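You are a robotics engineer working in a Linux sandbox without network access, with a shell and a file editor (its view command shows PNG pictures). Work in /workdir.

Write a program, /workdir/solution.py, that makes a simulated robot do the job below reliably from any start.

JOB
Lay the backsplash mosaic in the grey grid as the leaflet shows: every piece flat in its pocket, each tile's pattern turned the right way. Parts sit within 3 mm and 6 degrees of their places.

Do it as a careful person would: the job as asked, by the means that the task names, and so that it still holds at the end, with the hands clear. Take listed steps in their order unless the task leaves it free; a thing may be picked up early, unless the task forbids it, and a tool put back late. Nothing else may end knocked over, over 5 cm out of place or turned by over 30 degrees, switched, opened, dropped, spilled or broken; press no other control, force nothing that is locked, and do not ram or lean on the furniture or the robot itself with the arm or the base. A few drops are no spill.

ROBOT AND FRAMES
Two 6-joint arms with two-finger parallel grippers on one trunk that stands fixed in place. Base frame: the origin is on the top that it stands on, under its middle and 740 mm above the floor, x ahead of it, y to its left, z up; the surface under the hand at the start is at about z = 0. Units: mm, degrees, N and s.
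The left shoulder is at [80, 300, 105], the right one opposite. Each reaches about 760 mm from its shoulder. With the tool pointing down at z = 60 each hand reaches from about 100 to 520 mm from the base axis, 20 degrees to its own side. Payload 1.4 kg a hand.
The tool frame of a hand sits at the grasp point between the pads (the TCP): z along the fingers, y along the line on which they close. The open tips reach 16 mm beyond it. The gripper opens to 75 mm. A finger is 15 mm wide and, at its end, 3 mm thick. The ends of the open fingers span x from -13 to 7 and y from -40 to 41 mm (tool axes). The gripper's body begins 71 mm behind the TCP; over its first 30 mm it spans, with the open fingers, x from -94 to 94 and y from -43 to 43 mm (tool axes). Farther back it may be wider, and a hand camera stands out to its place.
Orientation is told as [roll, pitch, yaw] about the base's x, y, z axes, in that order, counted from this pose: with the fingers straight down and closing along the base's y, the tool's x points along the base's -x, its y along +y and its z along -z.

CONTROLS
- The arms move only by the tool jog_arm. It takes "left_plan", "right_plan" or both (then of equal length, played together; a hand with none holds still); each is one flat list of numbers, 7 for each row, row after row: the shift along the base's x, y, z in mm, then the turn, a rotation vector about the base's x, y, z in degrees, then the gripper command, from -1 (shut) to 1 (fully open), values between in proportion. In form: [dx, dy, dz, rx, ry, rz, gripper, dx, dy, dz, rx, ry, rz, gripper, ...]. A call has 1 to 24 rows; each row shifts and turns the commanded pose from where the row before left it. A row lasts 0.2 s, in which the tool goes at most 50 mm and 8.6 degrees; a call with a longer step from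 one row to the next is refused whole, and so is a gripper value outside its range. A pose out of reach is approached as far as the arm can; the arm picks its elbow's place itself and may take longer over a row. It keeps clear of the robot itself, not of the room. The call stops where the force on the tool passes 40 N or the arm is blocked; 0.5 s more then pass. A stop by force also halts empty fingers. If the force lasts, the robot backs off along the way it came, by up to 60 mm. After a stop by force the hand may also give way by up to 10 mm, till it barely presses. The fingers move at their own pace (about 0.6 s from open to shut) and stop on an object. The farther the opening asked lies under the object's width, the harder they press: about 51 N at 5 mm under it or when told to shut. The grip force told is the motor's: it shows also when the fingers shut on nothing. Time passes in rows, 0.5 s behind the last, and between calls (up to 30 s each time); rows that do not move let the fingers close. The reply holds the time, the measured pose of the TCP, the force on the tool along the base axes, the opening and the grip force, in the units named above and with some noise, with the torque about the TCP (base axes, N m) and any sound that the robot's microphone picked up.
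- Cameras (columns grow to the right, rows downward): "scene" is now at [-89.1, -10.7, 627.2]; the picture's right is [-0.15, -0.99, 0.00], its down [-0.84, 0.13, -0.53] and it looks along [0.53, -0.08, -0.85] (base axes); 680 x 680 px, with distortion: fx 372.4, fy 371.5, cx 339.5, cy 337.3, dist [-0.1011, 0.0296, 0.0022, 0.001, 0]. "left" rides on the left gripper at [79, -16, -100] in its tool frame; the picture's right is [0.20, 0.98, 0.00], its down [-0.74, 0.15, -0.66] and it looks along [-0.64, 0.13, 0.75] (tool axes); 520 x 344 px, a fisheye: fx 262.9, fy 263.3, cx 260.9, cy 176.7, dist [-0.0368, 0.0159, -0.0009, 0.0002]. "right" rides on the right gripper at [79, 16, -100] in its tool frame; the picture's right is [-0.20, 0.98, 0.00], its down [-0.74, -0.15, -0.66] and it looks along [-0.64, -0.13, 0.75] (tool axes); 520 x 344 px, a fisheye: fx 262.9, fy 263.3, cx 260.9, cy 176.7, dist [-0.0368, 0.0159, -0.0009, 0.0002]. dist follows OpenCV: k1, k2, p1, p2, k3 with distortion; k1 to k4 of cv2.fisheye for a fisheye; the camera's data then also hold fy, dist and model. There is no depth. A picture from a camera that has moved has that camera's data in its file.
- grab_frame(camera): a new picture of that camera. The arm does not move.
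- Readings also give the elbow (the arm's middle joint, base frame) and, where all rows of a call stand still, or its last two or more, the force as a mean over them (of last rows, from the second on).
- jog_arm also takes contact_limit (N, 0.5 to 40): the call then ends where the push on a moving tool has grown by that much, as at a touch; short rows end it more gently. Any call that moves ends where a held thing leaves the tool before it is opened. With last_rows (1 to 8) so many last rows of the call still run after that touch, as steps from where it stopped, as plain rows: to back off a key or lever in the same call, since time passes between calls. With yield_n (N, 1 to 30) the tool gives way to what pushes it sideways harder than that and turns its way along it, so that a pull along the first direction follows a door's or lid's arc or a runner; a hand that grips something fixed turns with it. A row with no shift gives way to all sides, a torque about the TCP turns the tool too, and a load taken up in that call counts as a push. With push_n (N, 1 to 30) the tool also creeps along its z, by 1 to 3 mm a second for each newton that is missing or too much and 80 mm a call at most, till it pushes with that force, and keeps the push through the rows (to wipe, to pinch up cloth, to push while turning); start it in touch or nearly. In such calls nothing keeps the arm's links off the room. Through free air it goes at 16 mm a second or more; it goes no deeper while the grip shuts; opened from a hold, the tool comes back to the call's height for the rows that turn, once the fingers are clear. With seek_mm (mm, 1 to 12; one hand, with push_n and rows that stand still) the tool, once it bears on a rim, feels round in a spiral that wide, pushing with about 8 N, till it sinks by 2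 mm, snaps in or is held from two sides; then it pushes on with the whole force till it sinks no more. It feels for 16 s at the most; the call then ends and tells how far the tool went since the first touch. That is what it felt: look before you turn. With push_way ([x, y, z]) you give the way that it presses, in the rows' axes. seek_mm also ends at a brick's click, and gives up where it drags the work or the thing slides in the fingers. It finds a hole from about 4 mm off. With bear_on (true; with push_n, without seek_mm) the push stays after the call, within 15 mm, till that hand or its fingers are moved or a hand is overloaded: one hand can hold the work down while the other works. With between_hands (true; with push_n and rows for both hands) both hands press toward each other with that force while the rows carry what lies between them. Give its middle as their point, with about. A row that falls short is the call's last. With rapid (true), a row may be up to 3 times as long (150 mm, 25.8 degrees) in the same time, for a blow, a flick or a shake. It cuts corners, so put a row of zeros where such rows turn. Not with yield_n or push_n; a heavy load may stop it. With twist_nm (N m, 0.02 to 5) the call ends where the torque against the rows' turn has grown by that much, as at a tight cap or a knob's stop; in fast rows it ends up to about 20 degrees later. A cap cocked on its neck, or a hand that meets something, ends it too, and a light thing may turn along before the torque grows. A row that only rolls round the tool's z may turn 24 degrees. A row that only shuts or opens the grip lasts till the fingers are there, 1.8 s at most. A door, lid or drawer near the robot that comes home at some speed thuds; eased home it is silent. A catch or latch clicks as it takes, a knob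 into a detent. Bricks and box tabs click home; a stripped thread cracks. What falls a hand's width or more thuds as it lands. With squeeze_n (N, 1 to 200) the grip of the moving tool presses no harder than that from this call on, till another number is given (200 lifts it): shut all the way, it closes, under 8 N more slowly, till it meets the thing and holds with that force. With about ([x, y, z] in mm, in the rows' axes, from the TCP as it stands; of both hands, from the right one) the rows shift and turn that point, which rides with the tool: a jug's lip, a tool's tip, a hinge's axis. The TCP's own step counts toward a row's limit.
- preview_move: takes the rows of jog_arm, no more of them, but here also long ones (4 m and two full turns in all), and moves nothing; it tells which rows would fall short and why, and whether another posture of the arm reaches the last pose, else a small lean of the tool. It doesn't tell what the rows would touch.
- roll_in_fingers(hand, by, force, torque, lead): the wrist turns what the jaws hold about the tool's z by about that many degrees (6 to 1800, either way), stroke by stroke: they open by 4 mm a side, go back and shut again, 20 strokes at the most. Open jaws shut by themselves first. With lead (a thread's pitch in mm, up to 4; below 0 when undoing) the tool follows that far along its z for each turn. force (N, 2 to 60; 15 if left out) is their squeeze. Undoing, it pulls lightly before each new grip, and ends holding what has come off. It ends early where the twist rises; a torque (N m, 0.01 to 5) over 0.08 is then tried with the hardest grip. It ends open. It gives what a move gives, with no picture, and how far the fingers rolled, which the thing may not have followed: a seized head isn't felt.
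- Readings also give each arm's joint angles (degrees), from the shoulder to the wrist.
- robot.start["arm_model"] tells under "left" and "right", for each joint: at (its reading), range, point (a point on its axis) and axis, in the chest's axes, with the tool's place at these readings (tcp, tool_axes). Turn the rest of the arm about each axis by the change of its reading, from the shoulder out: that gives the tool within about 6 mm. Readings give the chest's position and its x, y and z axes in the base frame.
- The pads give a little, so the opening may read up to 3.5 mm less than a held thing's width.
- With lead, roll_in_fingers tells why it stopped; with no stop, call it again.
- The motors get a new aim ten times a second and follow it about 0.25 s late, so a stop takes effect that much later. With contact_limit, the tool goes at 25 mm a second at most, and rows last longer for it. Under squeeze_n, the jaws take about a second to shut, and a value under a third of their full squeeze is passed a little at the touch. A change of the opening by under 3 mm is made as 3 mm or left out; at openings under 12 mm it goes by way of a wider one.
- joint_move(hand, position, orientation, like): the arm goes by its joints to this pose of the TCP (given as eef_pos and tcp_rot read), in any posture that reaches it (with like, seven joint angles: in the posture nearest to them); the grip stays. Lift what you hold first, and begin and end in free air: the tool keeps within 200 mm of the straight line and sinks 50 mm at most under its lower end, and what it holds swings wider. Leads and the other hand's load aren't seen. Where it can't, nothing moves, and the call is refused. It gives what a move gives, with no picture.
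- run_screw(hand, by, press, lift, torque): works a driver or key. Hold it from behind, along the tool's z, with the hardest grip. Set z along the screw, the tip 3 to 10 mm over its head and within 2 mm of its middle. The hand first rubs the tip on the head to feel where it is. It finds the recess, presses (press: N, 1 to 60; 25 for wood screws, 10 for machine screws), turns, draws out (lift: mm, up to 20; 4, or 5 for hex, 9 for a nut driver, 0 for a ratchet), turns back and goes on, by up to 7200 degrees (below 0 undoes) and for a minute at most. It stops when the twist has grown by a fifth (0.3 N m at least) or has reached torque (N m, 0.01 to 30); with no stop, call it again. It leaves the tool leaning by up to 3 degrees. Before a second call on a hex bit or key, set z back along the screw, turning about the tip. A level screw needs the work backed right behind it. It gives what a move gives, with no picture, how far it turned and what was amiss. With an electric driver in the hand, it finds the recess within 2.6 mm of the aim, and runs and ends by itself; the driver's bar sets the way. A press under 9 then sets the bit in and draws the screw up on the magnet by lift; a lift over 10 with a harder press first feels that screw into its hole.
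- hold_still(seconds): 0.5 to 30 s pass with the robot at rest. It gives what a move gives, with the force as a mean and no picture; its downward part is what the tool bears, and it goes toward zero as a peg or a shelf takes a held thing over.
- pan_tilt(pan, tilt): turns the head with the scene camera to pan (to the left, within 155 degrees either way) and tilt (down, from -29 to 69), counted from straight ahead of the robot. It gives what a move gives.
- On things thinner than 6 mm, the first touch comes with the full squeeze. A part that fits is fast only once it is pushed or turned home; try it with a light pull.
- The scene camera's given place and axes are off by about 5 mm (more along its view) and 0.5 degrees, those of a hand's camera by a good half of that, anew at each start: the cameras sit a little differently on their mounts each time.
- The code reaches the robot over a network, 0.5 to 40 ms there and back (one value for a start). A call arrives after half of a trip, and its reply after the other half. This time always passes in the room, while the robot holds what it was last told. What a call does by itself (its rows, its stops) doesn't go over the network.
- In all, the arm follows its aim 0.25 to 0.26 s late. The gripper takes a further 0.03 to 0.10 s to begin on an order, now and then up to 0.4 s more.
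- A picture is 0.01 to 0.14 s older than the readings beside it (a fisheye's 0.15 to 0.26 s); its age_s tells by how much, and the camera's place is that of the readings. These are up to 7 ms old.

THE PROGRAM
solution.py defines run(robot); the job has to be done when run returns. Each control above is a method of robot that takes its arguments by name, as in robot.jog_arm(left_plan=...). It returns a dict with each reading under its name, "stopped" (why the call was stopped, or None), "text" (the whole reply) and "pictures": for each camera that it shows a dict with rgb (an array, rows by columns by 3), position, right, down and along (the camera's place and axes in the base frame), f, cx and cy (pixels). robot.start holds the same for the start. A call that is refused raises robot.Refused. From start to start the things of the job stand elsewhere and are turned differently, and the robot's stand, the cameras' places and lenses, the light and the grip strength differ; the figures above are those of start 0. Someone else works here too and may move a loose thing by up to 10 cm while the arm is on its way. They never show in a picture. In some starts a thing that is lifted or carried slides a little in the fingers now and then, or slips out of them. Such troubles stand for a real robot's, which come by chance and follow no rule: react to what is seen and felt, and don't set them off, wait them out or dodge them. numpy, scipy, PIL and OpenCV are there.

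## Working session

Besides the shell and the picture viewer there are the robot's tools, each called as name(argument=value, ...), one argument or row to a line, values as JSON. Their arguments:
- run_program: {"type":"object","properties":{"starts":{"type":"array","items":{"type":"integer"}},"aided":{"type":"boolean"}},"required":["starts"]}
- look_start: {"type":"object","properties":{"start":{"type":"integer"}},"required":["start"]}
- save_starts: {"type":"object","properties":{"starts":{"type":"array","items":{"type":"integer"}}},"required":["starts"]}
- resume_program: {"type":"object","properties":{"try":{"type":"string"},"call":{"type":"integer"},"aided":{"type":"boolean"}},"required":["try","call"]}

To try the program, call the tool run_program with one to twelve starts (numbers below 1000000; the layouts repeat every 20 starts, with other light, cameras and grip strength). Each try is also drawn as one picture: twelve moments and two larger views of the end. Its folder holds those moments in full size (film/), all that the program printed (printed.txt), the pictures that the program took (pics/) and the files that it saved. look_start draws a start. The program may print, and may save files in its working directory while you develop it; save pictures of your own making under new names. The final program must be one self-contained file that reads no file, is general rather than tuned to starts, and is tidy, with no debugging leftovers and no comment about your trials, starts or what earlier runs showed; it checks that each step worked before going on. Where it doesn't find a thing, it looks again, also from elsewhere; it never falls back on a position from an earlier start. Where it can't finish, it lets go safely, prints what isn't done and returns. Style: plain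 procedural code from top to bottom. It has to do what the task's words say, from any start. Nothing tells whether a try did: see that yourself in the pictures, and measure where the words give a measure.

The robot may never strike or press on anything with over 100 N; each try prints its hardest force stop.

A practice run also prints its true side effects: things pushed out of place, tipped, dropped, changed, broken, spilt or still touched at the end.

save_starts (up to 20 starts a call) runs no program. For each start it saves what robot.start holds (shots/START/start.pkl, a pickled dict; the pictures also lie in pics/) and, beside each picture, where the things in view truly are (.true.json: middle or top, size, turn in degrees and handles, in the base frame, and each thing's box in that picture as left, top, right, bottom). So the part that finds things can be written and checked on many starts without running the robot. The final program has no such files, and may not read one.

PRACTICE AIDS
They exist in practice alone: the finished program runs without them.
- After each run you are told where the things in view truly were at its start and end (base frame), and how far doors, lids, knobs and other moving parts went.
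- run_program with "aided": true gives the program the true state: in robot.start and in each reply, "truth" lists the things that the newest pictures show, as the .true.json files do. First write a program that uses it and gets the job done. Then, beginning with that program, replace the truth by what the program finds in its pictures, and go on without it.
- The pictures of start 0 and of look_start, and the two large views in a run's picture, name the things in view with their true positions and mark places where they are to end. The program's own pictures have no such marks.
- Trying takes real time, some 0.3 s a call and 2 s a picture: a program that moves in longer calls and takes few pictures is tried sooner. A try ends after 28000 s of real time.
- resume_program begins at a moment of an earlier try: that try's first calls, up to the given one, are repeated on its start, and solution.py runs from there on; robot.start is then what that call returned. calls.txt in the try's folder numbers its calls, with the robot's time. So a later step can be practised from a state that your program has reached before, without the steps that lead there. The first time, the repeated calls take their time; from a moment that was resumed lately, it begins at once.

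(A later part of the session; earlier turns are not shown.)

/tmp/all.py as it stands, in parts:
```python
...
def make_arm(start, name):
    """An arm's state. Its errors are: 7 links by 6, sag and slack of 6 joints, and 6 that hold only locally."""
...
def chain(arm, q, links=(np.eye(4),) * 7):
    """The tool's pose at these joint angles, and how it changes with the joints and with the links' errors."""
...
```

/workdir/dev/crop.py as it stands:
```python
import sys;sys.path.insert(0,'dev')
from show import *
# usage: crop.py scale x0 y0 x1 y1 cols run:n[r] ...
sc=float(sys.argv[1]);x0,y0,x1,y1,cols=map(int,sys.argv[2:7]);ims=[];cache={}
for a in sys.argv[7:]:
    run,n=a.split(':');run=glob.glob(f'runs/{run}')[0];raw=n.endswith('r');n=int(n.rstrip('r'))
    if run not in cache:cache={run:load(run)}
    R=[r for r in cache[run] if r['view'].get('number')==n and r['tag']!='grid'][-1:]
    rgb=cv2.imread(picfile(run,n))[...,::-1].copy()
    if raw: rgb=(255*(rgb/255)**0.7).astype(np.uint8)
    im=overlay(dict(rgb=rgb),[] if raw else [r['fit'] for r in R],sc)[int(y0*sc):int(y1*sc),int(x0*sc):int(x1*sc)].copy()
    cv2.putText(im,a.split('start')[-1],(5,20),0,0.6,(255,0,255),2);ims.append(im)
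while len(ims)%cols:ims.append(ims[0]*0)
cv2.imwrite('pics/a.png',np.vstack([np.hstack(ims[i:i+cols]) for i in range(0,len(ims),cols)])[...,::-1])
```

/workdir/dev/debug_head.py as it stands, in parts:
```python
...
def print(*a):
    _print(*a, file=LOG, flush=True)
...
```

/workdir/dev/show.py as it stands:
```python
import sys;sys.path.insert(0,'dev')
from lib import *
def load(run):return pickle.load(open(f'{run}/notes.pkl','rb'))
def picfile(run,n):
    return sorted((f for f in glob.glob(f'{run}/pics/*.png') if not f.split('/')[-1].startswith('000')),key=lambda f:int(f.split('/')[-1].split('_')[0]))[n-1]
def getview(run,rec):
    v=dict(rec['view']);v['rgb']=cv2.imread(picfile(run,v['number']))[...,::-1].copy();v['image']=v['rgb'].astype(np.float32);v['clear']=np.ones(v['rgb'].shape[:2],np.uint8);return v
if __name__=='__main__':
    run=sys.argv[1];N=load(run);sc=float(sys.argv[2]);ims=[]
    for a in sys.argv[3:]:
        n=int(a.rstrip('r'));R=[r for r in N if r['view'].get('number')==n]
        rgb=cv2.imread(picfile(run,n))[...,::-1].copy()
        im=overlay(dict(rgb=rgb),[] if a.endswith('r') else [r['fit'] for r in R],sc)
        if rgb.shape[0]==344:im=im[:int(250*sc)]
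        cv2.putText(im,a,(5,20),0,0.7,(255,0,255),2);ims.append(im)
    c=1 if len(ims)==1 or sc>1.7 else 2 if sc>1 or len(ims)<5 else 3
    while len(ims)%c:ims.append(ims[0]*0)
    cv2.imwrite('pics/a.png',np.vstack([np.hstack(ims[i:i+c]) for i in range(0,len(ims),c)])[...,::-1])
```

View /workdir/pics/a.png

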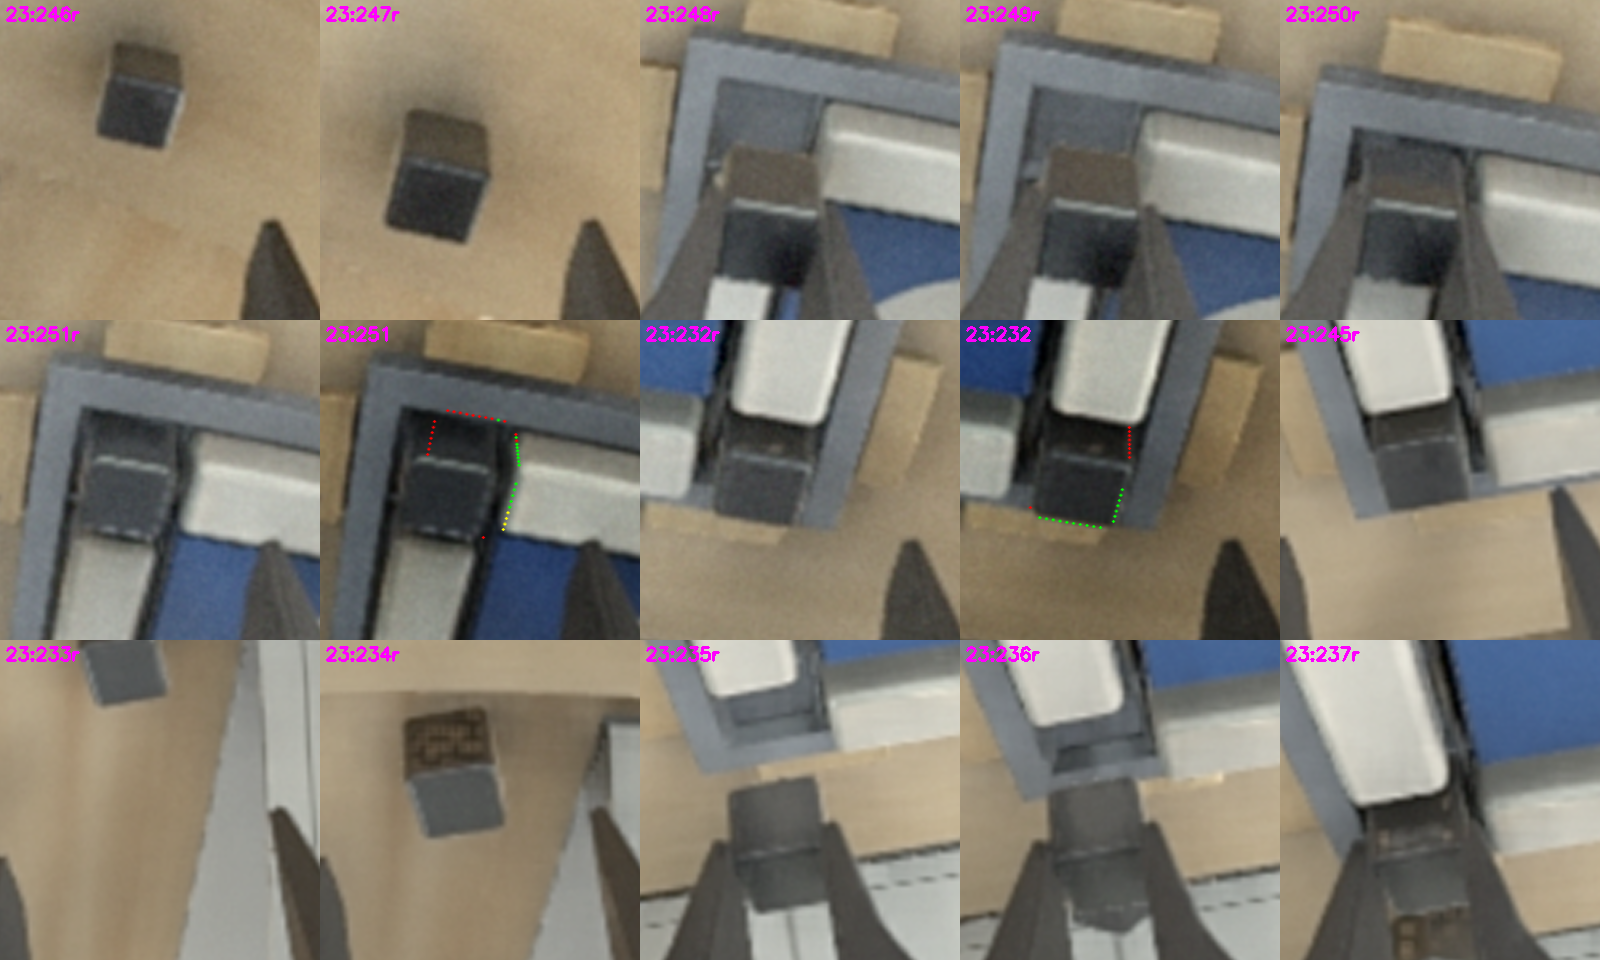

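```bash
cd /workdir && cat > dev/an15.py <<'E'
import re,sys,glob,numpy as np
np.set_printoptions(precision=1,suppress=True,linewidth=200)
for f in sorted(glob.glob('runs/00[89]*/log.txt')):
    seen=set();L=[l for l in open(f) if 'settle' not in l and ' grid (' not in l and 'grid None' not in l and 'preview' not in l]
    for i,l in enumerate(L):
        if 'piece at' in l and not l.startswith('NO'):
            name=l.split(') (')[0]
            if name not in seen:
                m=re.match(r'\s+locate \w+ ([\d.]+) ([\d.]+) \[(.*?)\]',L[i+1])
                if not m: print(f[5:16],l[:90].strip(),'->',L[i+1][:80].strip())
                else:
                    d=np.array(m[3].split(),float)
                    if np.hypot(*d[:2])>7 or (abs(d[5])>12): print(f[5:16],l[:90].strip(),'->',L[i+1][:80].strip())
            seen.add(name)
E
python3 dev/an15.py | cut -c1-200; for s in 20 22 30; do echo == $s; awk '/^short piece/{f=1} /^corner piece/{f=0} f' runs/009_start$s/log.txt | grep -v "settle\|  #[0-9]\|preview\|NO PLAN\|survey" | cut -c1-125 | head -34; done
```

```text
008_start0/ yellow piece at (52, -26) ('left', -7, 270, 0, np.float64(6.1)) [269. 126.] -> locate yellow 0.87 0.98 [ 9.68 12.89 -5.74  0.58 -0.55  0.51]
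008_start0/ red piece at (0, -26) ('left', -7, 270, 0, np.float64(4.6)) [356. 206.] -> locate red 0.9 0.94 [ 1.2   9.37 -7.06  1.39  0.28 -1.24]
008_start2/ blue piece at (52, 78) ('left', -22, 180, 0, np.float64(12.5)) [408.  89.] -> locate blue 0.76 0.86 [-52.58  -8.14  -4.77   1.73   0.62   1.62]
008_start2/ yellow piece at (52, 26) ('right', 0, 270, 0, np.float64(1.8)) [ 403. -373.] -> locate yellow 0.93 0.93 [ 9.56  0.02 -2.31  0.08  0.65  0.2 ]
008_start2/ red piece at (0, 26) ('right', 0, 270, 0, np.float64(2.9)) [ 319. -377.] -> locate red 0.91 1.0 [ 7.69  2.02  0.89 -0.02  0.61  3.45]
008_start2/ blue piece at (-52, 78) ('left', -7, 90, 0, np.float64(3.3)) [234. 169.] -> locate blue 0.82 0.79 [-32.09 -14.45 -14.93  -0.41  -1.18   1.  ]
008_start2/ yellow piece at (-52, 26) ('left', -14, 90, 0, np.float64(6.3)) [320. 169.] -> locate yellow 0.45 0.38 [-56.84 -10.07   1.62  -0.01  -0.12   0.61]
009_start20 long piece at (88, 0) ('right', -7, 0, 0, 3.3) [ 292. -447.] t 1009.2 # 126 -> locate long 0.78 0.93 [-12.69  -5.43  14.72  -0.76   1.46   0.03] 48.7 None
009_start20 long piece at (-88, 0) ('right', 0, 0, 0, 1.8) [ 297. -456.] t 1134.7 # 142 -> locate long 0.77 1.0 [-9.12  0.45 -2.64 -0.12  0.72  0.63] 40.8 (np.float64(0
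009_start20 corner piece at (88, 114) ('left', 0, 90, 180, 1.5) [408. 234.] t 1261.5 # 157 -> locate corner 0.91 1.0 [ 0.83 -0.18 -0.65  0.08 -0.26 15.43] 30.4 (np.float64
009_start20 corner piece at (88, -114) ('right', 0, 0, 90, 1.6) [ 421. -181.] t 1667.7 # 189 -> locate corner 0.85 0.93 [-8.04 17.94  0.18 -6.42  8.12  5.25] 35.7 None
009_start20 corner piece at (-88, 114) ('right', 0, 270, -180, 2.3) [ 394. -161.] t 1992.3 # 219 -> locate corner 0.73 0.41 [ 39.77  32.06   0.12  -5.03   3.01 -31.21] 51.4 None
009_start20 corner piece at (-88, -114) ('left', 7, 0, 180, 5.3) [430. 132.] t 2174.6 # 237 -> locate corner 0.84 0.98 [-6.91 -4.49 -4.    4.22  2.34  1.09] 29.6 (np.float6
009_start21 short piece at (0, -114) ('right', 0, 0, 0, 1.8) [ 291. -504.] t 999.2 # 152 -> locate short 0.75 0.99 [-14.19  -1.62  16.9   -0.36   0.33   2.67] 50.9 None
009_start21 corner piece at (88, 114) ('right', -22, 90, -90, 16.6) [ 465. -458.] t 1516.3 # 223 -> locate corner 0.79 0.85 [ -3.03   2.    -1.1   -0.14   0.02 -24.37] 17.9 (np.
009_start21 corner piece at (88, -114) ('right', -14, 90, 0, 5.3) [ 461. -456.] t 1734.4 # 259 -> locate corner 0.82 0.89 [ 1.72 -0.78 -0.79 -0.13  0.17 84.8 ] 18.2 (np.float6
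009_start21 corner piece at (-88, -114) ('right', 14, 180, -180, 16.4) [ 467. -438.] t 2327.9 # 332 -> locate corner 0.8 0.76 [  4.76 -15.58  -0.06  -0.06   0.16  16.57] 33.5 None
009_start22 corner piece at (88, 114) ('left', -22, 90, -90, 12.4) [518. 103.] t 1527.2 # 200 -> locate corner 0.75 0.81 [-4.64 -3.39 -3.97  0.07 -0.05 70.19] 15.0 (np.float6
009_start22 corner piece at (-88, -114) ('right', -7, 0, 90, 3.2) [ 482. -279.] t 2008.2 # 247 -> locate corner 0.87 0.7 [-8.16 -3.68 -0.47  0.17  0.07  0.58] 45.9 None
009_start23 corner piece at (-88, -114) ('right', 0, 270, -270, 2.9) [ 282. -605.] t 2043.1 # 285 -> locate corner 0.69 0.17 [  3.37 -36.33   0.57  -0.01  -0.04 -45.26] 19.6 (np.
009_start24 corner piece at (88, 114) ('right', -7, 90, 0, 2.8) [437. -84.] t 1537.2 # 211 -> locate corner 0.85 0.9 [-1.12  0.02 -3.42 -0.02 -0.05 16.15] 27.6 (np.float64
009_start24 corner piece at (88, -114) ('right', 0, 0, 90, 1.2) [ 428. -192.] t 1794.8 # 250 -> locate corner 0.9 0.9 [  2.68   4.84  -4.99   5.67  10.76 -92.36] 28.3 (np.fl
009_start24 corner piece at (-88, -114) ('right', 0, 0, 90, 2.4) [ 399. -323.] t 2169.1 # 292 -> locate corner 0.65 0.75 [-10.51  12.41   3.9    0.06   0.05 -74.16] 34.9 (np.
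009_start30 corner piece at (88, -114) ('right', -14, 0, 0, 10.2) [ 438. -240.] t 2135.7 # 291 -> locate corner 0.6 0.24 [   9.94 -102.15    1.13  -28.72   12.82 -110.73] 42.8
009_start30 corner piece at (-88, 114) ('right', 0, 180, -90, 1.8) [ 244. -219.] t 2252.2 # 307 -> locate corner 0.51 0.09 [18.01 21.81  1.6   0.01  0.   -0.3 ] 36.6 None
== 20
short piece at (0, 114) ('left', 0, 0, 0, 1.9) [286. 285.] t 805.4 # 97
   locate short 0.83 1.0 [ 0.6  -0.21  0.49  0.   -0.04 -0.05] 34.5 (np.float64(1.0), np.float64(34.0))
   close 1.0 [ 0.19  0.3   0.07 -0.02 -0.03  0.06] [287.67 284.71  34.09] 0.0
   hand 1 0.91 [ 0.29  0.23 -0.07 -0.01  0.16 -0.12] gap 15.0
   hand 1 0.95 [ 0.1   0.17 -0.35 -0.14  0.59 -0.17] gap 15.0
   hand 1 0.9 [ 0.    0.04 -0.13 -0.05 -0.22 -0.39] gap 15.0
   servo True True [ 0.11 -0.63] [0.2 1.4] [2.57 2.6  4.66 4.69] 5
   hand 4 0.92 [-1.78 -0.19 -3.49  0.02 -0.31 -0.39] gap 15.0
   servo True True [ 1.82 -0.31] [1.83 0.38] [7.99 7.99 8.43 8.43] 5
   hand 1 0.94 [-0.19 -0.32  0.13  0.01  0.45  0.25] gap 15.0
   servo True True [0.16 0.22] [0.23 0.79] [6.4  6.39 5.18 5.17] 5.7
   SEAT False 0 [0. 0. 0. 0. 0. 0.] flat 0 [0. 0. 0.] 0.0
   FAILED
short piece at (0, 114) ('right', 22, 180, 0, 14.6) [290.  53.] t 857.0 # 105
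   locate short 0.21 0 [  6.   -51.     0.     0.     0.    -0.19] 31.0 None
   locate short -0.06 0.33 [-77.   -92.13  -1.08   0.09   0.17 -36.23] 29.9 (np.float64(0.31), np.float64(31.0))
   locate short -0.09 0.24 [107.27  95.21  -0.76  -0.02  -0.08  71.07] 30.2 (np.float64(0.28), np.float64(27.0))
   FAILED
short piece at (0, 114) ('right', -7, 0, 0, 3.6) [ 291. -399.] t 871.1 # 106
   locate short 0.78 0.94 [-12.62  -2.93  12.38  -0.26   1.69  -0.55] 46.4 None
   close 0.89 [-1.7  -0.31  0.74 -0.24  0.43  0.17] [ 276.89 -402.7    47.12] 2.2
   empty 0.0
   FAILED
short piece at (0, 114) ('right', -7, 0, 0, 3.6) [ 277. -403.] t 892.9 # 108
   locate short 0.77 1.0 [-0.08 -1.37  0.17  0.46 -2.11  0.64] 47.3 None
   close 0.91 [-2.1   1.18 -0.73  0.03  0.56 -0.12] [ 274.71 -402.89   46.56] 0.6
   empty 0.0
   FAILED
short piece at (0, 114) ('right', -7, 0, 0, 3.6) [ 275. -403.] t 907.8 # 110
   locate short 0.79 1.0 [ 0.28 -0.92  0.47  0.02 -0.58  0.01] 47.0 None
   close 0.95 [-0.93  0.66 -0.41  0.07  0.29  0.11] [ 274.07 -403.14   46.62] 0.3
   empty 0.0
   FAILED
short piece at (0, 114) ('right', -7, 0, 0, 3.6) [ 274. -403.] t 920.7 # 112
== 22
short piece at (0, 114) ('left', -7, 0, 0, 3.9) [340. 229.] t 922.4 # 122
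   locate short 0.77 1.0 [-2.56 -0.23  1.08 -0.04 -0.08  0.13] 35.1 (np.float64(1.0), np.float64(34.1))
   close 1.0 [ 0.27  0.47  0.11  0.01 -0.06 -0.13] [338.75 229.41  34.2 ] 0.1
   hand 1 1.0 [-0.    0.02 -0.01 -0.05 -0.33 -0.19] gap 15.0
   hand 1 1.0 [ 0.11  0.04  0.01 -0.04 -0.03 -0.23] gap 15.0
   hand 1 1.0 [-0.01  0.02 -0.01 -0.02 -0.09 -0.05] gap 15.0
   servo True True [-0.15  0.26] [0.23 0.97] [5.66 5.63 5.53 5.51] 5
   SEAT True 1.0 [-0.19 -0.05 -0.09 -0.12  0.41  0.14] flat 1.0 [-0.92 -0.11  0.11] 0.67
short piece at (0, -114) ('right', 0, 0, 0, 1.7) [ 338. -455.] t 973.0 # 128
   locate short 0.81 1.0 [ 3.19 -5.89  0.14  0.05 -0.    0.1 ] 34.1 (np.float64(1.0), np.float64(34.0))
   close 1.0 [ 0.02 -0.16  0.01  0.03 -0.   -0.14] [ 341.45 -461.03   34.02] 0.0
   hand 3 0.93 [-1.43 -0.45  2.82  0.06 -1.89 -0.8 ] gap 15.0
   hand 1 0.98 [ 0.27 -0.28 -0.14  0.    0.2   0.33] gap 15.0
   hand 1 0.96 [ 0.43 -0.31 -0.12 -0.    0.37  0.47] gap 15.0
   servo True True [-0.28 -0.64] [0.37 1.46] [5.37 5.29 5.16 5.08] 5
   hand 10 0 [0. 0. 0. 0. 0. 0.] gap 15.0
   FAILED
short piece at (0, -114) ('right', 0, 0, 0, 1.7) [ 343. -460.] t 1011.6 # 134
   locate short 0.8 1.0 [-4.46  1.21  1.09  0.18  0.18 -0.21] 36.9 (np.float64(1.0), np.float64(34.1))
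   close 1.0 [-0.26  0.19 -0.08  0.01  0.04 -0.21] [ 340.33 -459.23   34.06] 0.0
   hand 10 0.36 [-9.34 -0.14 -4.36  0.05  8.03  0.28] gap 15.0
   FAILED
short piece at (0, -114) ('right', 0, 0, 0, 1.7) [ 340. -459.] t 1034.1 # 137
   locate short 0.82 1.0 [-2.07  0.67  0.68 -0.08 -0.08  0.91] 36.3 (np.float64(1.0), np.float64(34.1))
   close 1.0 [ 0.46 -0.24  0.13  0.03 -0.07  0.07] [ 340.33 -458.63   34.24] 0.1
   hand 1 0.95 [-0.09 -0.13 -0.14  0.02  0.15 -0.23] gap 15.0
   hand 1 0.98 [-0.03 -0.11 -0.1   0.02  0.27 -0.19] gap 15.0
   hand 10 0 [ 0.  0.  0.  0. -0.  0.] gap 15.0
   FAILED
short piece at (0, -114) ('right', 0, 0, 0, 1.7) [ 340. -458.] t 1063.0 # 142
   locate short 0.82 1.0 [-2.81 -0.44  0.22  0.07  0.06  1.36] 36.9 (np.float64(1.0), np.float64(34.1))
   close 1.0 [ 0.48 -0.4   0.14  0.03 -0.07 -0.04] [ 340.01 -459.01   34.27] 0.1
   hand 1 0.95 [-0.06 -0.12 -0.12  0.02  0.16 -0.19] gap 15.0
   hand 1 1.0 [-0.04 -0.12 -0.11  0.01  0.19 -0.16] gap 15.0
== 30
short piece at (0, 114) ('left', -7, 0, 0, 3.3) [337. 236.] t 897.5 # 118
   locate short 0.78 1.0 [-0.19  0.99 -0.03 -0.06  0.03 -0.39] 34.0 (np.float64(1.0), np.float64(34.0))
   close 1.0 [ 0.21  0.66  0.1  -0.01 -0.03 -0.23] [337.27 237.74  34.09] 0.0
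   hand 2 0.88 [-0.    0.25 -0.43  0.06  0.72  0.21] gap 15.1
   hand 1 0.9 [ 0.23 -0.02  0.14  0.02 -0.24 -0.1 ] gap 15.1
   hand 10 0.75 [-0.01 -0.49 -2.1   0.07 -0.13 -0.15] gap 15.1
   servo True True [-0.68 -0.71] [0.68 0.71] [7.1  7.04 7.67 7.61] 5
   SEAT False 0 [0. 0. 0. 0. 0. 0.] flat 0 [0. 0. 0.] 0.0
   FAILED
short piece at (0, 114) ('right', 30, 180, 0, 31.3) [336.   5.] t 945.4 # 124
   locate short 0.2 0.88 [  3.01 -50.75   0.27  -0.01   0.02  -1.02] 31.3 None
   locate short -0.01 0.43 [48.84 36.39  4.31  0.19  0.09 -3.27] 35.3 (np.float64(0.43), np.float64(34.0))
   locate short -0.2 0.42 [-16.93  41.22   2.77   0.13   0.07  -4.35] 33.8 (np.float64(0.47), np.float64(34.0))
   FAILED
short piece at (0, 114) ('right', -7, 0, 0, 3.2) [ 331. -448.] t 959.8 # 125
   locate short 0.52 1.0 [-2.4  -4.22  3.37  0.06 -0.3  -0.63] 37.4 (np.float64(1.0), np.float64(34.2))
   close 0.97 [-0.47 -0.74 -0.11 -0.    0.11  0.39] [ 331.19 -453.5    34.12] 0.1
   hand 1 1.0 [ 0.17  0.24  0.25  0.   -0.09  0.2 ] gap 15.1
   hand 1 1.0 [ 0.2   0.17  0.21  0.03 -0.1   0.29] gap 15.1
   hand 1 0.99 [0.08 0.18 0.11 0.07 0.02 0.3 ] gap 15.1
   servo False True [-1.16 -2.07] [1.17 2.22] [15.44 15.48 15.48 15.53] 5
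   hand 1 1.0 [-0.03  0.19  0.01  0.12  0.24  0.36] gap 15.1
   servo False True [-0.97 -1.83] [0.98 1.88] [15.72 15.81 15.34 15.42] 5
   hand 1 1.0 [0.06 0.15 0.09 0.05 0.1  0.22] gap 15.1
   servo False True [-0.86 -1.57] [0.89 1.85] [14.82 15.   15.63 15.81] 5
   hand 1 1.0 [0.14 0.12 0.11 0.04 0.27 0.18] gap 15.1
   servo False True [-0.97 -1.36] [1.02 1.78] [14.78 14.9  15.49 15.61] 5
   hand 1 0.99 [0.14 0.12 0.1  0.03 0.41 0.12] gap 15.1
   servo False True [-0.93 -1.26] [0.99 1.73] [14.52 14.65 15.4  15.52] 5
   hand 1 0.98 [-0.36  0.22 -0.25  0.18  0.85  0.24] gap 15.1
   servo False True [-0.6  -0.94] [0.64 1.3 ] [15.96 16.07 15.45 15.56] 5
   hand 1 0.99 [-0.14  0.11 -0.17  0.13  1.11  0.17] gap 15.1
   servo False True [-0.81 -1.04] [0.86 1.47] [14.77 14.98 15.25 15.45] 5
   FAILED
```

```bash
cd /workdir && A=009_start20; B=009_start22; C=009_start30; python3 dev/crop.py 2.3 170 0 340 230 4 $A:107r $A:107 $A:108 $A:105r $B:131r $B:137r $C:124r 009_start21:153r
```

```text
(no output)
```

View /workdir/pics/a.png

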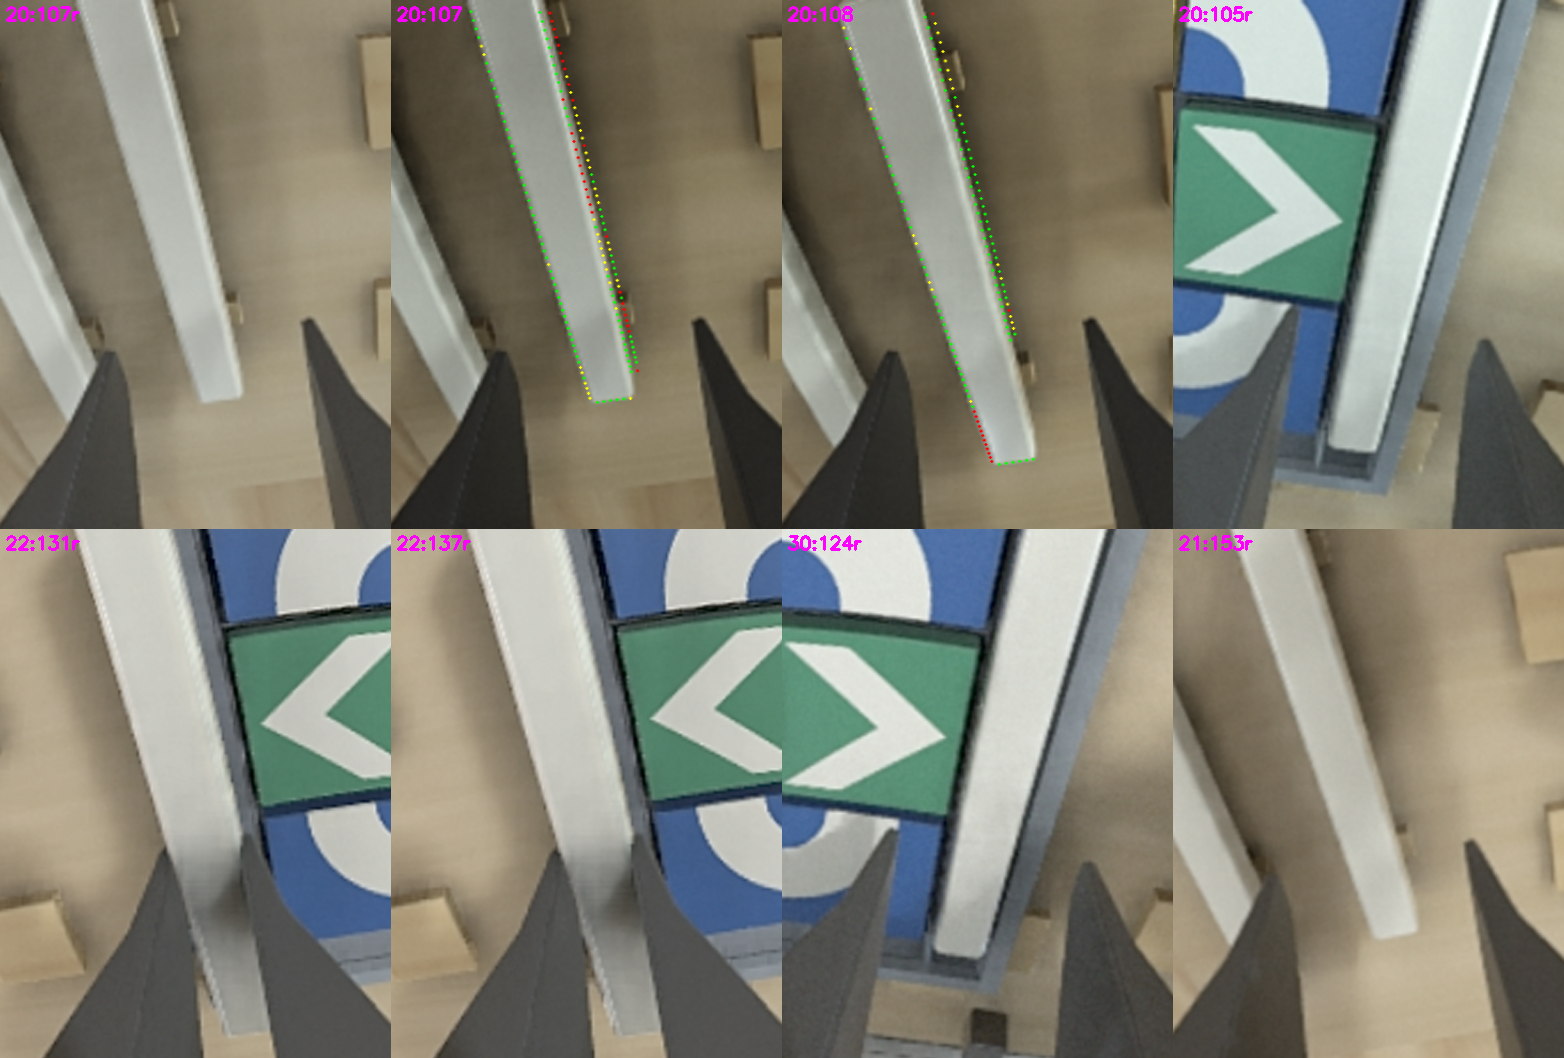

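```bash
cd /workdir && cat > dev/an16.py <<'E'
import sys,glob,pickle,numpy as np
np.set_printoptions(precision=2,suppress=True,linewidth=200)
first=[];counts=[];lasts=[];later=[]
for f in sorted(glob.glob(sys.argv[1])):
    J=pickle.load(open(f+'/jogs.pkl','rb'));seq=[]
    for j in J+[{}]:
        if 'error' in j and (not seq or np.allclose(j['goal'],seq[-1]['goal'])): seq.append(j);continue
        if seq:
            if np.abs(seq[-1]['error'][:3]).max()<1.5:
                first.append(seq[0]['error']);counts.append(len(seq));lasts.append(seq[-1]['error']);later+=[s['error'] for s in seq[1:]]
        seq=[j] if 'error' in j else []
first,lasts,later=map(np.array,(first,lasts,later))
print(len(first),'attempt histogram',np.bincount(counts))
for n,a in(('first',first),('later',later),('last',lasts)):
    print(n,'rms',np.sqrt((a**2).mean(0)),'p95',np.percentile(np.abs(a),95,axis=0),'max',np.abs(a).max(0))
E
python3 dev/an16.py 'runs/009_*'; awk '/^yellow piece at \(-52, -26\)/{f=1} f' runs/009_start23/log.txt | head -22 | cut -c1-150;  for s in 20 21 22 23 24 30; do awk '/^short piece/{exit} /servo False/{n++} /servo/{m++} /SEAT/{k++} END{print n, m, k}' runs/009_start$s/log.txt; done
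```

```text
450 attempt histogram [  0  68 116  96  59  50  19  17  12   4   9]
first rms [1.52 1.43 1.2  0.33 0.34 0.21] p95 [3.14 2.83 2.28 0.67 0.59 0.43] max [9.18 8.68 9.26 1.97 2.26 0.96]
later rms [1.06 0.92 1.05 0.26 0.3  0.2 ] p95 [2.21 1.84 1.97 0.49 0.49 0.39] max [6.29 5.18 8.13 1.62 2.12 1.03]
last rms [0.36 0.35 0.56 0.14 0.17 0.18] p95 [0.63 0.62 1.04 0.29 0.34 0.35] max [1.44 1.26 1.44 0.46 1.31 0.54]
yellow piece at (-52, -26) ('right', 0, 90, 0, 3.9) [ 174. -380.] t 603.7 # 84
     #85 grid None None
     #85 grid None None
   locate yellow 0.91 0.95 [ 2.28 -0.45  0.35  0.33 -0.36  2.22] 29.4 (np.float64(0.97), np.float64(29.1))
     #86 grid None None
     #86 grid None None
   close 0.96 [-0.4  -0.4  -0.05 -0.18 -0.17  0.13] [ 175.74 -380.83   29.  ] 0.2
      settle [ 2.98 -1.47  0.5   0.07  0.15  0.15] [-0.57 -0.1   0.34 -0.41  0.16 -0.57]
      settle [ 1.33 -1.36 -0.62  0.09 -0.06  0.05] [-0.29  0.18  0.06 -0.46  0.2  -0.37]
      settle [ 0.56 -0.97 -0.42  0.27  0.15  0.15] [-0.34  0.4  -0.05 -0.65  0.14 -0.45]
      settle [ 1.03  0.03 -1.42  0.16  0.47 -0.36] [-0.41  0.6  -0.19 -0.7   0.1  -0.59]
      settle [ 0.53  0.04  0.58  0.09 -0.05 -0.04] [-0.22  0.79 -0.24 -0.79  0.21 -0.4 ]
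     #87 grid (0.96, 915) [ 0.14  0.66 -0.21 -0.05 -0.06  0.12]
   hand 1 0.92 [-0.01  0.03  0.03  0.07 -0.51 -0.18] gap 47.0
     #88 grid (0.95, 879) [ 0.03 -0.26  0.13  0.05 -0.02 -0.15]
   hand 1 0.86 [ 0.01  0.16 -0.17 -0.09 -0.22 -0.06] gap 47.0
      settle [-0.29 -3.9  -2.25  0.47 -0.16 -0.23] [-0.21  0.82 -0.32 -0.73  0.16 -0.37]
      settle [-1.77 -3.85 -2.02 -0.15  0.21 -0.44] [-0.49  0.54 -0.04 -1.    0.03 -0.64]
     #89 grid (0.96, 847) [ 0.66 -0.6  -0.11  0.06  0.09 -0.18]
   hand 1 1.0 [ 0.06  0.11 -0.01 -0.2  -4.4   0.01] gap 47.0
   servo False True [1.98 5.54] [2.22 5.87] [ 6.8  10.72  6.82 10.74] 6.1
      settle [-2.06 -6.12 -2.4  -1.16  0.19 -0.13] [-0.49  0.54 -0.04 -1.    0.03 -0.64]
 20 15
20 40 21
 20 23
1 20 19
 24 43
 23 18
```

```bash
cd /workdir && cat > dev/an17.py <<'E'
import sys,glob,pickle,numpy as np
np.set_printoptions(precision=2,suppress=True,linewidth=200)
S=[]
for f in sorted(glob.glob('runs/009_*')):
    J=pickle.load(open(f+'/jogs.pkl','rb'));seq=[]
    for j in J+[{}]:
        if 'error' in j and (not seq or np.allclose(j['goal'],seq[-1]['goal'])): seq.append(j);continue
        if seq and np.abs(seq[-1]['error'][:3]).max()<1.5: S.append((f,seq))
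        seq=[j] if 'error' in j else []
lag=lambda j:(j['aims'][-1]-j['q'])*j['way']
allv=np.array([lag(j) for f,s in S for j in s])
print('mean',allv.mean(0),'sd',allv.std(0))
print('pct');print(np.percentile(allv,[1,10,25,50,75,90,99],axis=0))
d=np.array([lag(b)-lag(a) for f,s in S for a,b in zip(s,s[1:])]);print('within goal sd',d.std(0)/2**.5)
for f in sorted(set(f for f,s in S)):
  for arm in('left','right'):
    v=np.array([lag(j) for g,s in S if g==f for j in s if j['arm']==arm]);print(f[-7:],arm[0],len(v),v.mean(0),v.std(0))
for f,s in S[40:400:60]:
    if len(s)>3:
        print(s[0]['way'],s[0]['goal'])
        for j in s[:6]:print('   ',lag(j),j['aims'][-1]-j['goal'],(j['aims'][-1]-j['aims'][0]))
E
python3 dev/an17.py
```

```text
mean [-0.04  0.15  0.01  0.35  0.45  0.5 ] sd [0.33 0.48 0.65 0.53 0.36 0.51]
pct
[[-0.9  -1.03 -1.64 -0.98 -0.69 -0.75]
 [-0.43 -0.34 -0.72 -0.13  0.09 -0.11]
 [-0.23 -0.09 -0.3   0.09  0.29  0.23]
 [-0.04  0.15  0.05  0.35  0.46  0.49]
 [ 0.15  0.42  0.37  0.62  0.65  0.75]
 [ 0.37  0.71  0.76  0.92  0.83  1.1 ]
 [ 0.81  1.23  1.34  1.64  1.43  1.9 ]]
within goal sd [0.08 0.14 0.23 0.17 0.12 0.16]
start20 l 82 [-0.06  0.34 -0.04  0.44  0.37  0.69] [0.11 0.23 0.36 0.43 0.18 0.35]
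start20 r 214 [-0.32 -0.08  0.05  0.23  0.43  0.29] [0.34 0.43 0.5  0.27 0.32 0.38]
start21 l 99 [ 0.14 -0.1   0.54  0.49  0.23  0.68] [0.18 0.27 0.4  0.29 0.22 0.23]
start21 r 164 [-0.12  0.11  0.13  0.24  0.39  0.59] [0.31 0.42 0.57 0.53 0.3  0.42]
start22 l 76 [ 0.22 -0.04  0.29  0.32  0.43  0.44] [0.18 0.26 0.65 0.37 0.17 0.38]
start22 r 230 [-0.08  0.26 -0.26  0.47  0.43  0.59] [0.3  0.72 0.98 0.89 0.5  0.44]
start23 l 108 [-0.01  0.27 -0.16  0.08  0.43  0.54] [0.22 0.23 0.27 0.35 0.29 0.26]
start23 r 114 [-0.23  0.18  0.45  0.76  0.6   0.22] [0.2  0.34 0.44 0.38 0.22 0.24]
start24 l 46 [ 0.3  -0.31 -0.09  0.19  0.99  0.17] [0.25 0.41 0.52 0.35 0.45 0.39]
start24 r 178 [-0.07  0.4  -0.01  0.41  0.43  0.06] [0.2  0.34 0.38 0.33 0.27 0.5 ]
start30 l 121 [ 0.39  0.29 -0.63  0.12  0.64  1.38] [0.32 0.59 0.58 0.55 0.49 0.52]
start30 r 97 [-0.07  0.11  0.2   0.45  0.43  0.51] [0.24 0.23 0.38 0.38 0.2  0.32]
[ 1.  1.  1. -1.  1.  1.] [-20.6    7.94 112.25  60.83  91.63 -21.72]
    [-0.51  0.27 -0.06  0.4   0.5   0.11] [-0.78  0.25 -0.13 -0.21  0.4  -0.33] [ 0.43  0.8   0.66 -1.08  1.25  1.62]
    [-0.51  0.08 -0.36  0.03  0.59  0.21] [-0.5   0.32 -0.06 -0.39  0.52 -0.05] [ 0.43  0.8   0.66 -1.08  1.25  1.62]
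    [-0.67  0.01  0.11  0.22  0.69 -0.11] [-0.42  0.24 -0.21 -0.23  0.6   0.16] [ 0.43  0.8   0.66 -1.08  1.25  1.62]
    [-0.63  0.26 -0.22  0.17  0.74 -0.2 ] [-0.47  0.16 -0.03 -0.28  0.69  0.09] [ 0.43  0.8   0.66 -1.08  1.25  1.62]
[ 1.  1.  1. -1.  1.  1.] [-31.02  32.94  80.38  65.16  90.26 -30.16]
    [ 0.08  1.26 -0.92  0.47  0.68  1.14] [-0.28  0.56 -0.24 -0.36  0.85  0.62] [ 0.43  0.8   0.67 -1.08  1.25  1.62]
    [ 0.07  1.07 -1.02  0.36  0.48  0.83] [ 0.    0.84 -0.52 -0.48  0.8   0.9 ] [ 0.43  0.8   0.67 -1.08  1.25  1.62]
    [ 0.07  0.94 -0.57  0.49  0.36  0.83] [ 0.11  1.   -0.74 -0.45  0.67  0.91] [ 0.43  0.8   0.67 -1.08  1.25  1.62]
    [-0.03  0.87 -0.37  0.68  0.42  0.79] [ 0.15  1.   -0.65 -0.5   0.56  0.91] [ 0.43  0.8   0.67 -1.08  1.25  1.62]
[ 1.  1.  1. -1.  1.  1.] [ 14.53   5.87 116.89  54.14  89.13  15.56]
    [-0.16  0.31 -0.03  0.12  0.59  0.44] [ 0.13  0.33 -0.36  0.18  0.35  0.49] [ 0.43  0.8   0.64 -1.08  1.25  1.62]
    [-0.28  0.32 -0.4  -0.16  0.39  0.25] [ 0.03  0.37 -0.14 -0.05  0.55  0.52] [ 0.43  0.8   0.64 -1.08  1.25  1.62]
    [ 0.03  0.16 -0.12  0.14  0.59  0.56] [-0.06  0.38 -0.29  0.04  0.48  0.43] [ 0.43  0.8   0.64 -1.08  1.25  1.62]
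    [ 0.05  0.51 -0.    0.31  0.67  0.67] [ 0.06  0.31 -0.21 -0.07  0.57  0.53] [ 0.43  0.8   0.64 -1.08  1.25  1.62]
    [-0.09  0.38 -0.19  0.13  0.26  0.18] [ 0.12  0.44 -0.12 -0.2   0.65  0.64] [ 0.43  0.8   0.64 -1.08  1.25  1.62]
```

```bash
cd /workdir && cat dev/lib.py | head -40; cat > dev/an18.py <<'E'
import sys;sys.path.insert(0,'dev')
from lib import *
np.set_printoptions(precision=1,suppress=True,linewidth=200)
run,name=sys.argv[1:3];S=int(run.split('start')[1])%20
st=pickle.load(open(f'shots/{S}/start.pkl','rb'));arm=make_arm(st,name)
J=[j for j in pickle.load(open(run+'/jogs.pkl','rb')) if j['arm']==name];seq=[]
L=np.array([0.07,0.22,0.1,0.33,0.4,0.55])
for j in J+[{}]:
    if 'error' in j and (not seq or np.allclose(j['goal'],seq[-1]['goal'])): seq.append(j);continue
    if seq:
        r=np.mean([s['aims'][-1]-s['q']-s['way']*L for s in seq],0);P,Jm,_=chain(arm,seq[0]['q'])
        print(int(seq[0]['t']),len(seq),'H' if seq[0]['held'] else ' ',P[:3,3].round(),int(seq[0]['q'][5]),'cart',Jm@r,'joint',r)
    seq=[j] if 'error' in j else []
    if j.get('stopped'):print('STOP')
E
python3 dev/an18.py runs/009_start22 right | head -44
```

```text
import glob,pickle,time,sys
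def note(*a,**k):pass
note_jog=note_settle=begin_notes=note;OFFSETS=[];SKIP=lambda i:False
_src=''.join(open(f).read() for f in sorted(glob.glob('/workdir/src/[a-y]_*.py')))
exec(compile(_src,'/tmp/all.py','exec'));open('/tmp/all.py','w').write(_src)
np.set_printoptions(precision=2,suppress=True,linewidth=170)
def overlay(view,fits,sc=2):
    im=cv2.resize(view['rgb'],None,fx=sc,fy=sc,interpolation=cv2.INTER_CUBIC)
    for f in fits:
        if not f:continue
        e=f['edges']
        for uv,n,o,r,st in zip(e['pixels'],e['normal'],e['offset'],e['rest'],e['strength']):
            q=(uv+n*(o-r)+0.5)*sc-0.5
            cv2.circle(im,tuple(np.round(q*16).astype(int).tolist()),14,(0,255,0) if abs(r)<0.5 and st>0 else (255,255,0) if abs(r)<1 and st>0 else (255,0,0),-1,cv2.LINE_AA,4)
    return im
193 7   [ 397. -390.   40.] -92 cart [ 0.  -1.2  0.2 -0.1  0.  -0.1] joint [-0.2  0.  -0.1  0.   0.1 -0.1]
214 4 H [383. -86.  44.] -47 cart [ 0.2 -1.   0.2  0.1 -0.1 -0.1] joint [-0.1 -0.2  0.3 -0.2 -0.  -0. ]
235 3   [311.  85.  49.] 60 cart [ 0.3 -0.3 -1.1  0.1 -0.2 -0. ] joint [-0.  -0.2  0.7 -0.6  0.1 -0. ]
STOP
253 4   [330.  44.  46.] 40 cart [ 0.9  0.3  0.7 -0.1 -0.2  0.2] joint [ 0.   0.2 -0.4  0.2  0.2 -0.2]
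269 1 H [ 382. -140.   46.] -56 cart [ 1.  -0.2 -0.1  0.1 -0.6  0.1] joint [-0.  -0.3  0.5 -0.7  0.2 -0.1]
271 2 H [ 382. -142.   44.] -55 cart [ 1.  -0.2  1.1  0.2 -0.3  0.1] joint [-0.1 -0.2  0.  -0.1 -0.  -0.2]
293 1   [ 234. -310.   42.] 79 cart [ 0.9 -0.5  0.3 -0.1 -0.1  0.3] joint [-0.   0.1 -0.2 -0.1  0.1 -0.3]
309 5 H [ 384. -191.   44.] -60 cart [ 1.3 -0.6  0.3 -0.2 -0.4  0.4] joint [-0.  -0.1  0.1 -0.2  0.3 -0.4]
319 1 H [ 383. -192.   43.] -60 cart [ 0.9 -1.   0.5 -0.3 -0.5  0.2] joint [ 0.  -0.2  0.3 -0.4  0.5 -0.2]
331 3   [ 311. -307.   42.] -75 cart [ 1.6 -0.7 -0.4 -0.3 -0.4  0.3] joint [ 0.   0.   0.1 -0.5  0.3 -0.3]
346 4 H [332. -29.  44.] 45 cart [ 0.6  0.  -0.1 -0.2  0.   0.2] joint [ 0.   0.2 -0.4  0.2  0.1 -0.2]
473 5   [ 312. -389.   42.] -98 cart [ 1.2 -1.1  0.2 -0.3 -0.4  0.3] joint [-0.1 -0.2  0.1 -0.4  0.2 -0.3]
492 3 H [ 333. -135.   43.] 31 cart [ 0.5 -0.2 -0.2 -0.3  0.1  0.1] joint [ 0.   0.3 -0.3  0.3  0.2 -0. ]
536 1   [ 398. -307.   42.] -81 cart [-0.1 -0.6 -0.9 -0.4 -0.2  0.3] joint [ 0.1 -0.1  0.4 -0.4  0.5 -0.2]
547 4 H [ 335. -190.   45.] 23 cart [ 0.2  0.  -1.5 -0.3  0.1  0.2] joint [ 0.2  0.3 -0.1 -0.1  0.3 -0. ]
567 4   [224.  84.  47.] 68 cart [ 0.4  0.7 -0.8 -0.3 -0.2  0.2] joint [ 0.1  0.4 -0.5  0.3  0.3 -0.1]
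581 2 H [281. -29.  47.] 49 cart [ 0.1  1.  -1.4 -0.1 -0.1  0.3] joint [ 0.2  0.3 -0.1 -0.2  0.1 -0.1]
677 2   [ 234. -393.   42.] 54 cart [-0.1  0.4 -1.6 -0.4  0.1  0.2] joint [ 0.3 -0.1  0.4 -0.5  0.3  0.1]
695 3 H [ 277. -137.   46.] -42 cart [ 0.1  1.1 -1.9 -0.2 -0.4  0.2] joint [ 0.4  0.1  0.3 -0.6  0.4  0.2]
701 2 H [ 277. -139.   44.] -42 cart [ 0.8  1.4 -1.4 -0.2 -0.5  0.3] joint [ 0.4  0.2  0.2 -0.6  0.5  0.1]
740 2   [ 275. -139.   47.] -40 cart [ 0.6  1.5 -2.8 -0.3 -0.5  0.1] joint [ 0.4  0.4  0.3 -0.8  0.5  0.3]
780 1   [ 275. -139.   46.] -39 cart [ 0.3  1.9 -3.6 -0.4 -0.5  0.2] joint [ 0.6  0.5  0.4 -1.   0.6  0.4]
804 6   [219. 158.  50.] -99 cart [ 0.5  1.8 -2.1  0.3 -0.4  0.1] joint [ 0.1  0.1  0.4 -0.9  0.3 -0.1]
STOP
828 2   [271.  88.  46.] -75 cart [ 0.8  0.5 -0.6  0.1 -0.2 -0.4] joint [-0.   0.1 -0.  -0.3  0.1  0.4]
845 4 H [ 284. -188.   47.] 26 cart [ 0.   0.2  0.4 -0.   0.  -0.3] joint [ 0.   0.  -0.1  0.1  0.   0.3]
853 1 H [ 282. -188.   47.] 26 cart [ 0.3  0.8  0.6 -0.1 -0.1 -0.4] joint [ 0.1 -0.  -0.1  0.1  0.1  0.6]
983 2   [ 356. -462.   44.] -20 cart [ 0.5 -0.2 -0.7 -0.1 -0.1 -0.4] joint [-0.   0.   0.1 -0.3  0.1  0.4]
994 3 H [ 356. -225.   48.] 16 cart [-0.6 -0.4 -0.3 -0.1 -0.  -0.3] joint [-0.  -0.1  0.2 -0.1  0.1  0.3]
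1000 2 H [ 354. -225.   48.] 16 cart [ 0.2 -0.4  0.2  0.  -0.1 -0.3] joint [-0.1 -0.1  0.  -0.   0.   0.2]
1018 2   [ 353. -460.   43.] -20 cart [ 0.7 -1.2 -0.3  0.2 -0.1 -0.3] joint [-0.2  0.3 -0.3  0.1 -0.2  0. ]
1040 2   [ 354. -460.   44.] -21 cart [ 0.4 -1.  -1.4 -0.   0.  -0.4] joint [-0.1  0.3 -0.1 -0.2  0.   0.3]
1052 2 H [ 357. -225.   44.] 16 cart [ 0.4 -1.  -0.1 -0.1 -0.2 -0.5] joint [-0.1 -0.1  0.2 -0.2  0.2  0.3]
1069 7   [ 352. -460.   44.] -22 cart [ 0.1 -0.8 -1.2 -0.  -0.1 -0.4] joint [-0.1  0.1  0.1 -0.3  0.   0.3]
1090 2 H [ 357. -225.   45.] 16 cart [-0.3 -0.8 -1.  -0.1  0.  -0.4] joint [-0.1 -0.   0.3 -0.2  0.1  0.2]
1203 2   [ 380. -512.   43.] -25 cart [ 0.3 -2.2 -1.4 -0.3 -0.3 -0.4] joint [-0.2 -0.   0.3 -0.7  0.1  0.1]
1217 8 H [418. -71.  47.] -48 cart [ 2.8  0.4 -2.   0.4 -0.6  0.1] joint [-0.1 -0.2  0.7 -1.3  0.  -0.2]
1233 2 H [419. -65.  46.] -48 cart [ 2.6 -1.8 -1.5 -0.1 -0.6  0.2] joint [-0.2 -0.2  0.7 -0.9  0.4 -0.4]
1252 3   [ 378. -516.   44.] -27 cart [ 0.7 -1.3 -2.4 -0.2 -0.  -0.5] joint [-0.1  0.3  0.1 -0.5  0.1  0.4]
1267 4 H [418. -62.  48.] -47 cart [ 2.  -2.9 -1.1 -0.3 -0.4 -0.4] joint [-0.3 -0.2  0.6 -0.6  0.5  0.1]
1275 4 H [418. -65.  47.] -47 cart [ 1.2 -3.  -0.7 -0.3 -0.3 -0.5] joint [-0.3 -0.3  0.6 -0.5  0.4  0.2]
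1299 7   [ 377. -513.   45.] -27 cart [ 1.4 -2.3 -1.5 -0.2 -0.2 -0.5] joint [-0.2  0.4 -0.4 -0.3  0.1  0.3]
1323 7 H [419. -68.  47.] -48 cart [ 5.   0.4 -1.3  0.7 -0.5  0.2] joint [-0.4  0.2 -0.1 -0.9 -0.3 -0.6]
```

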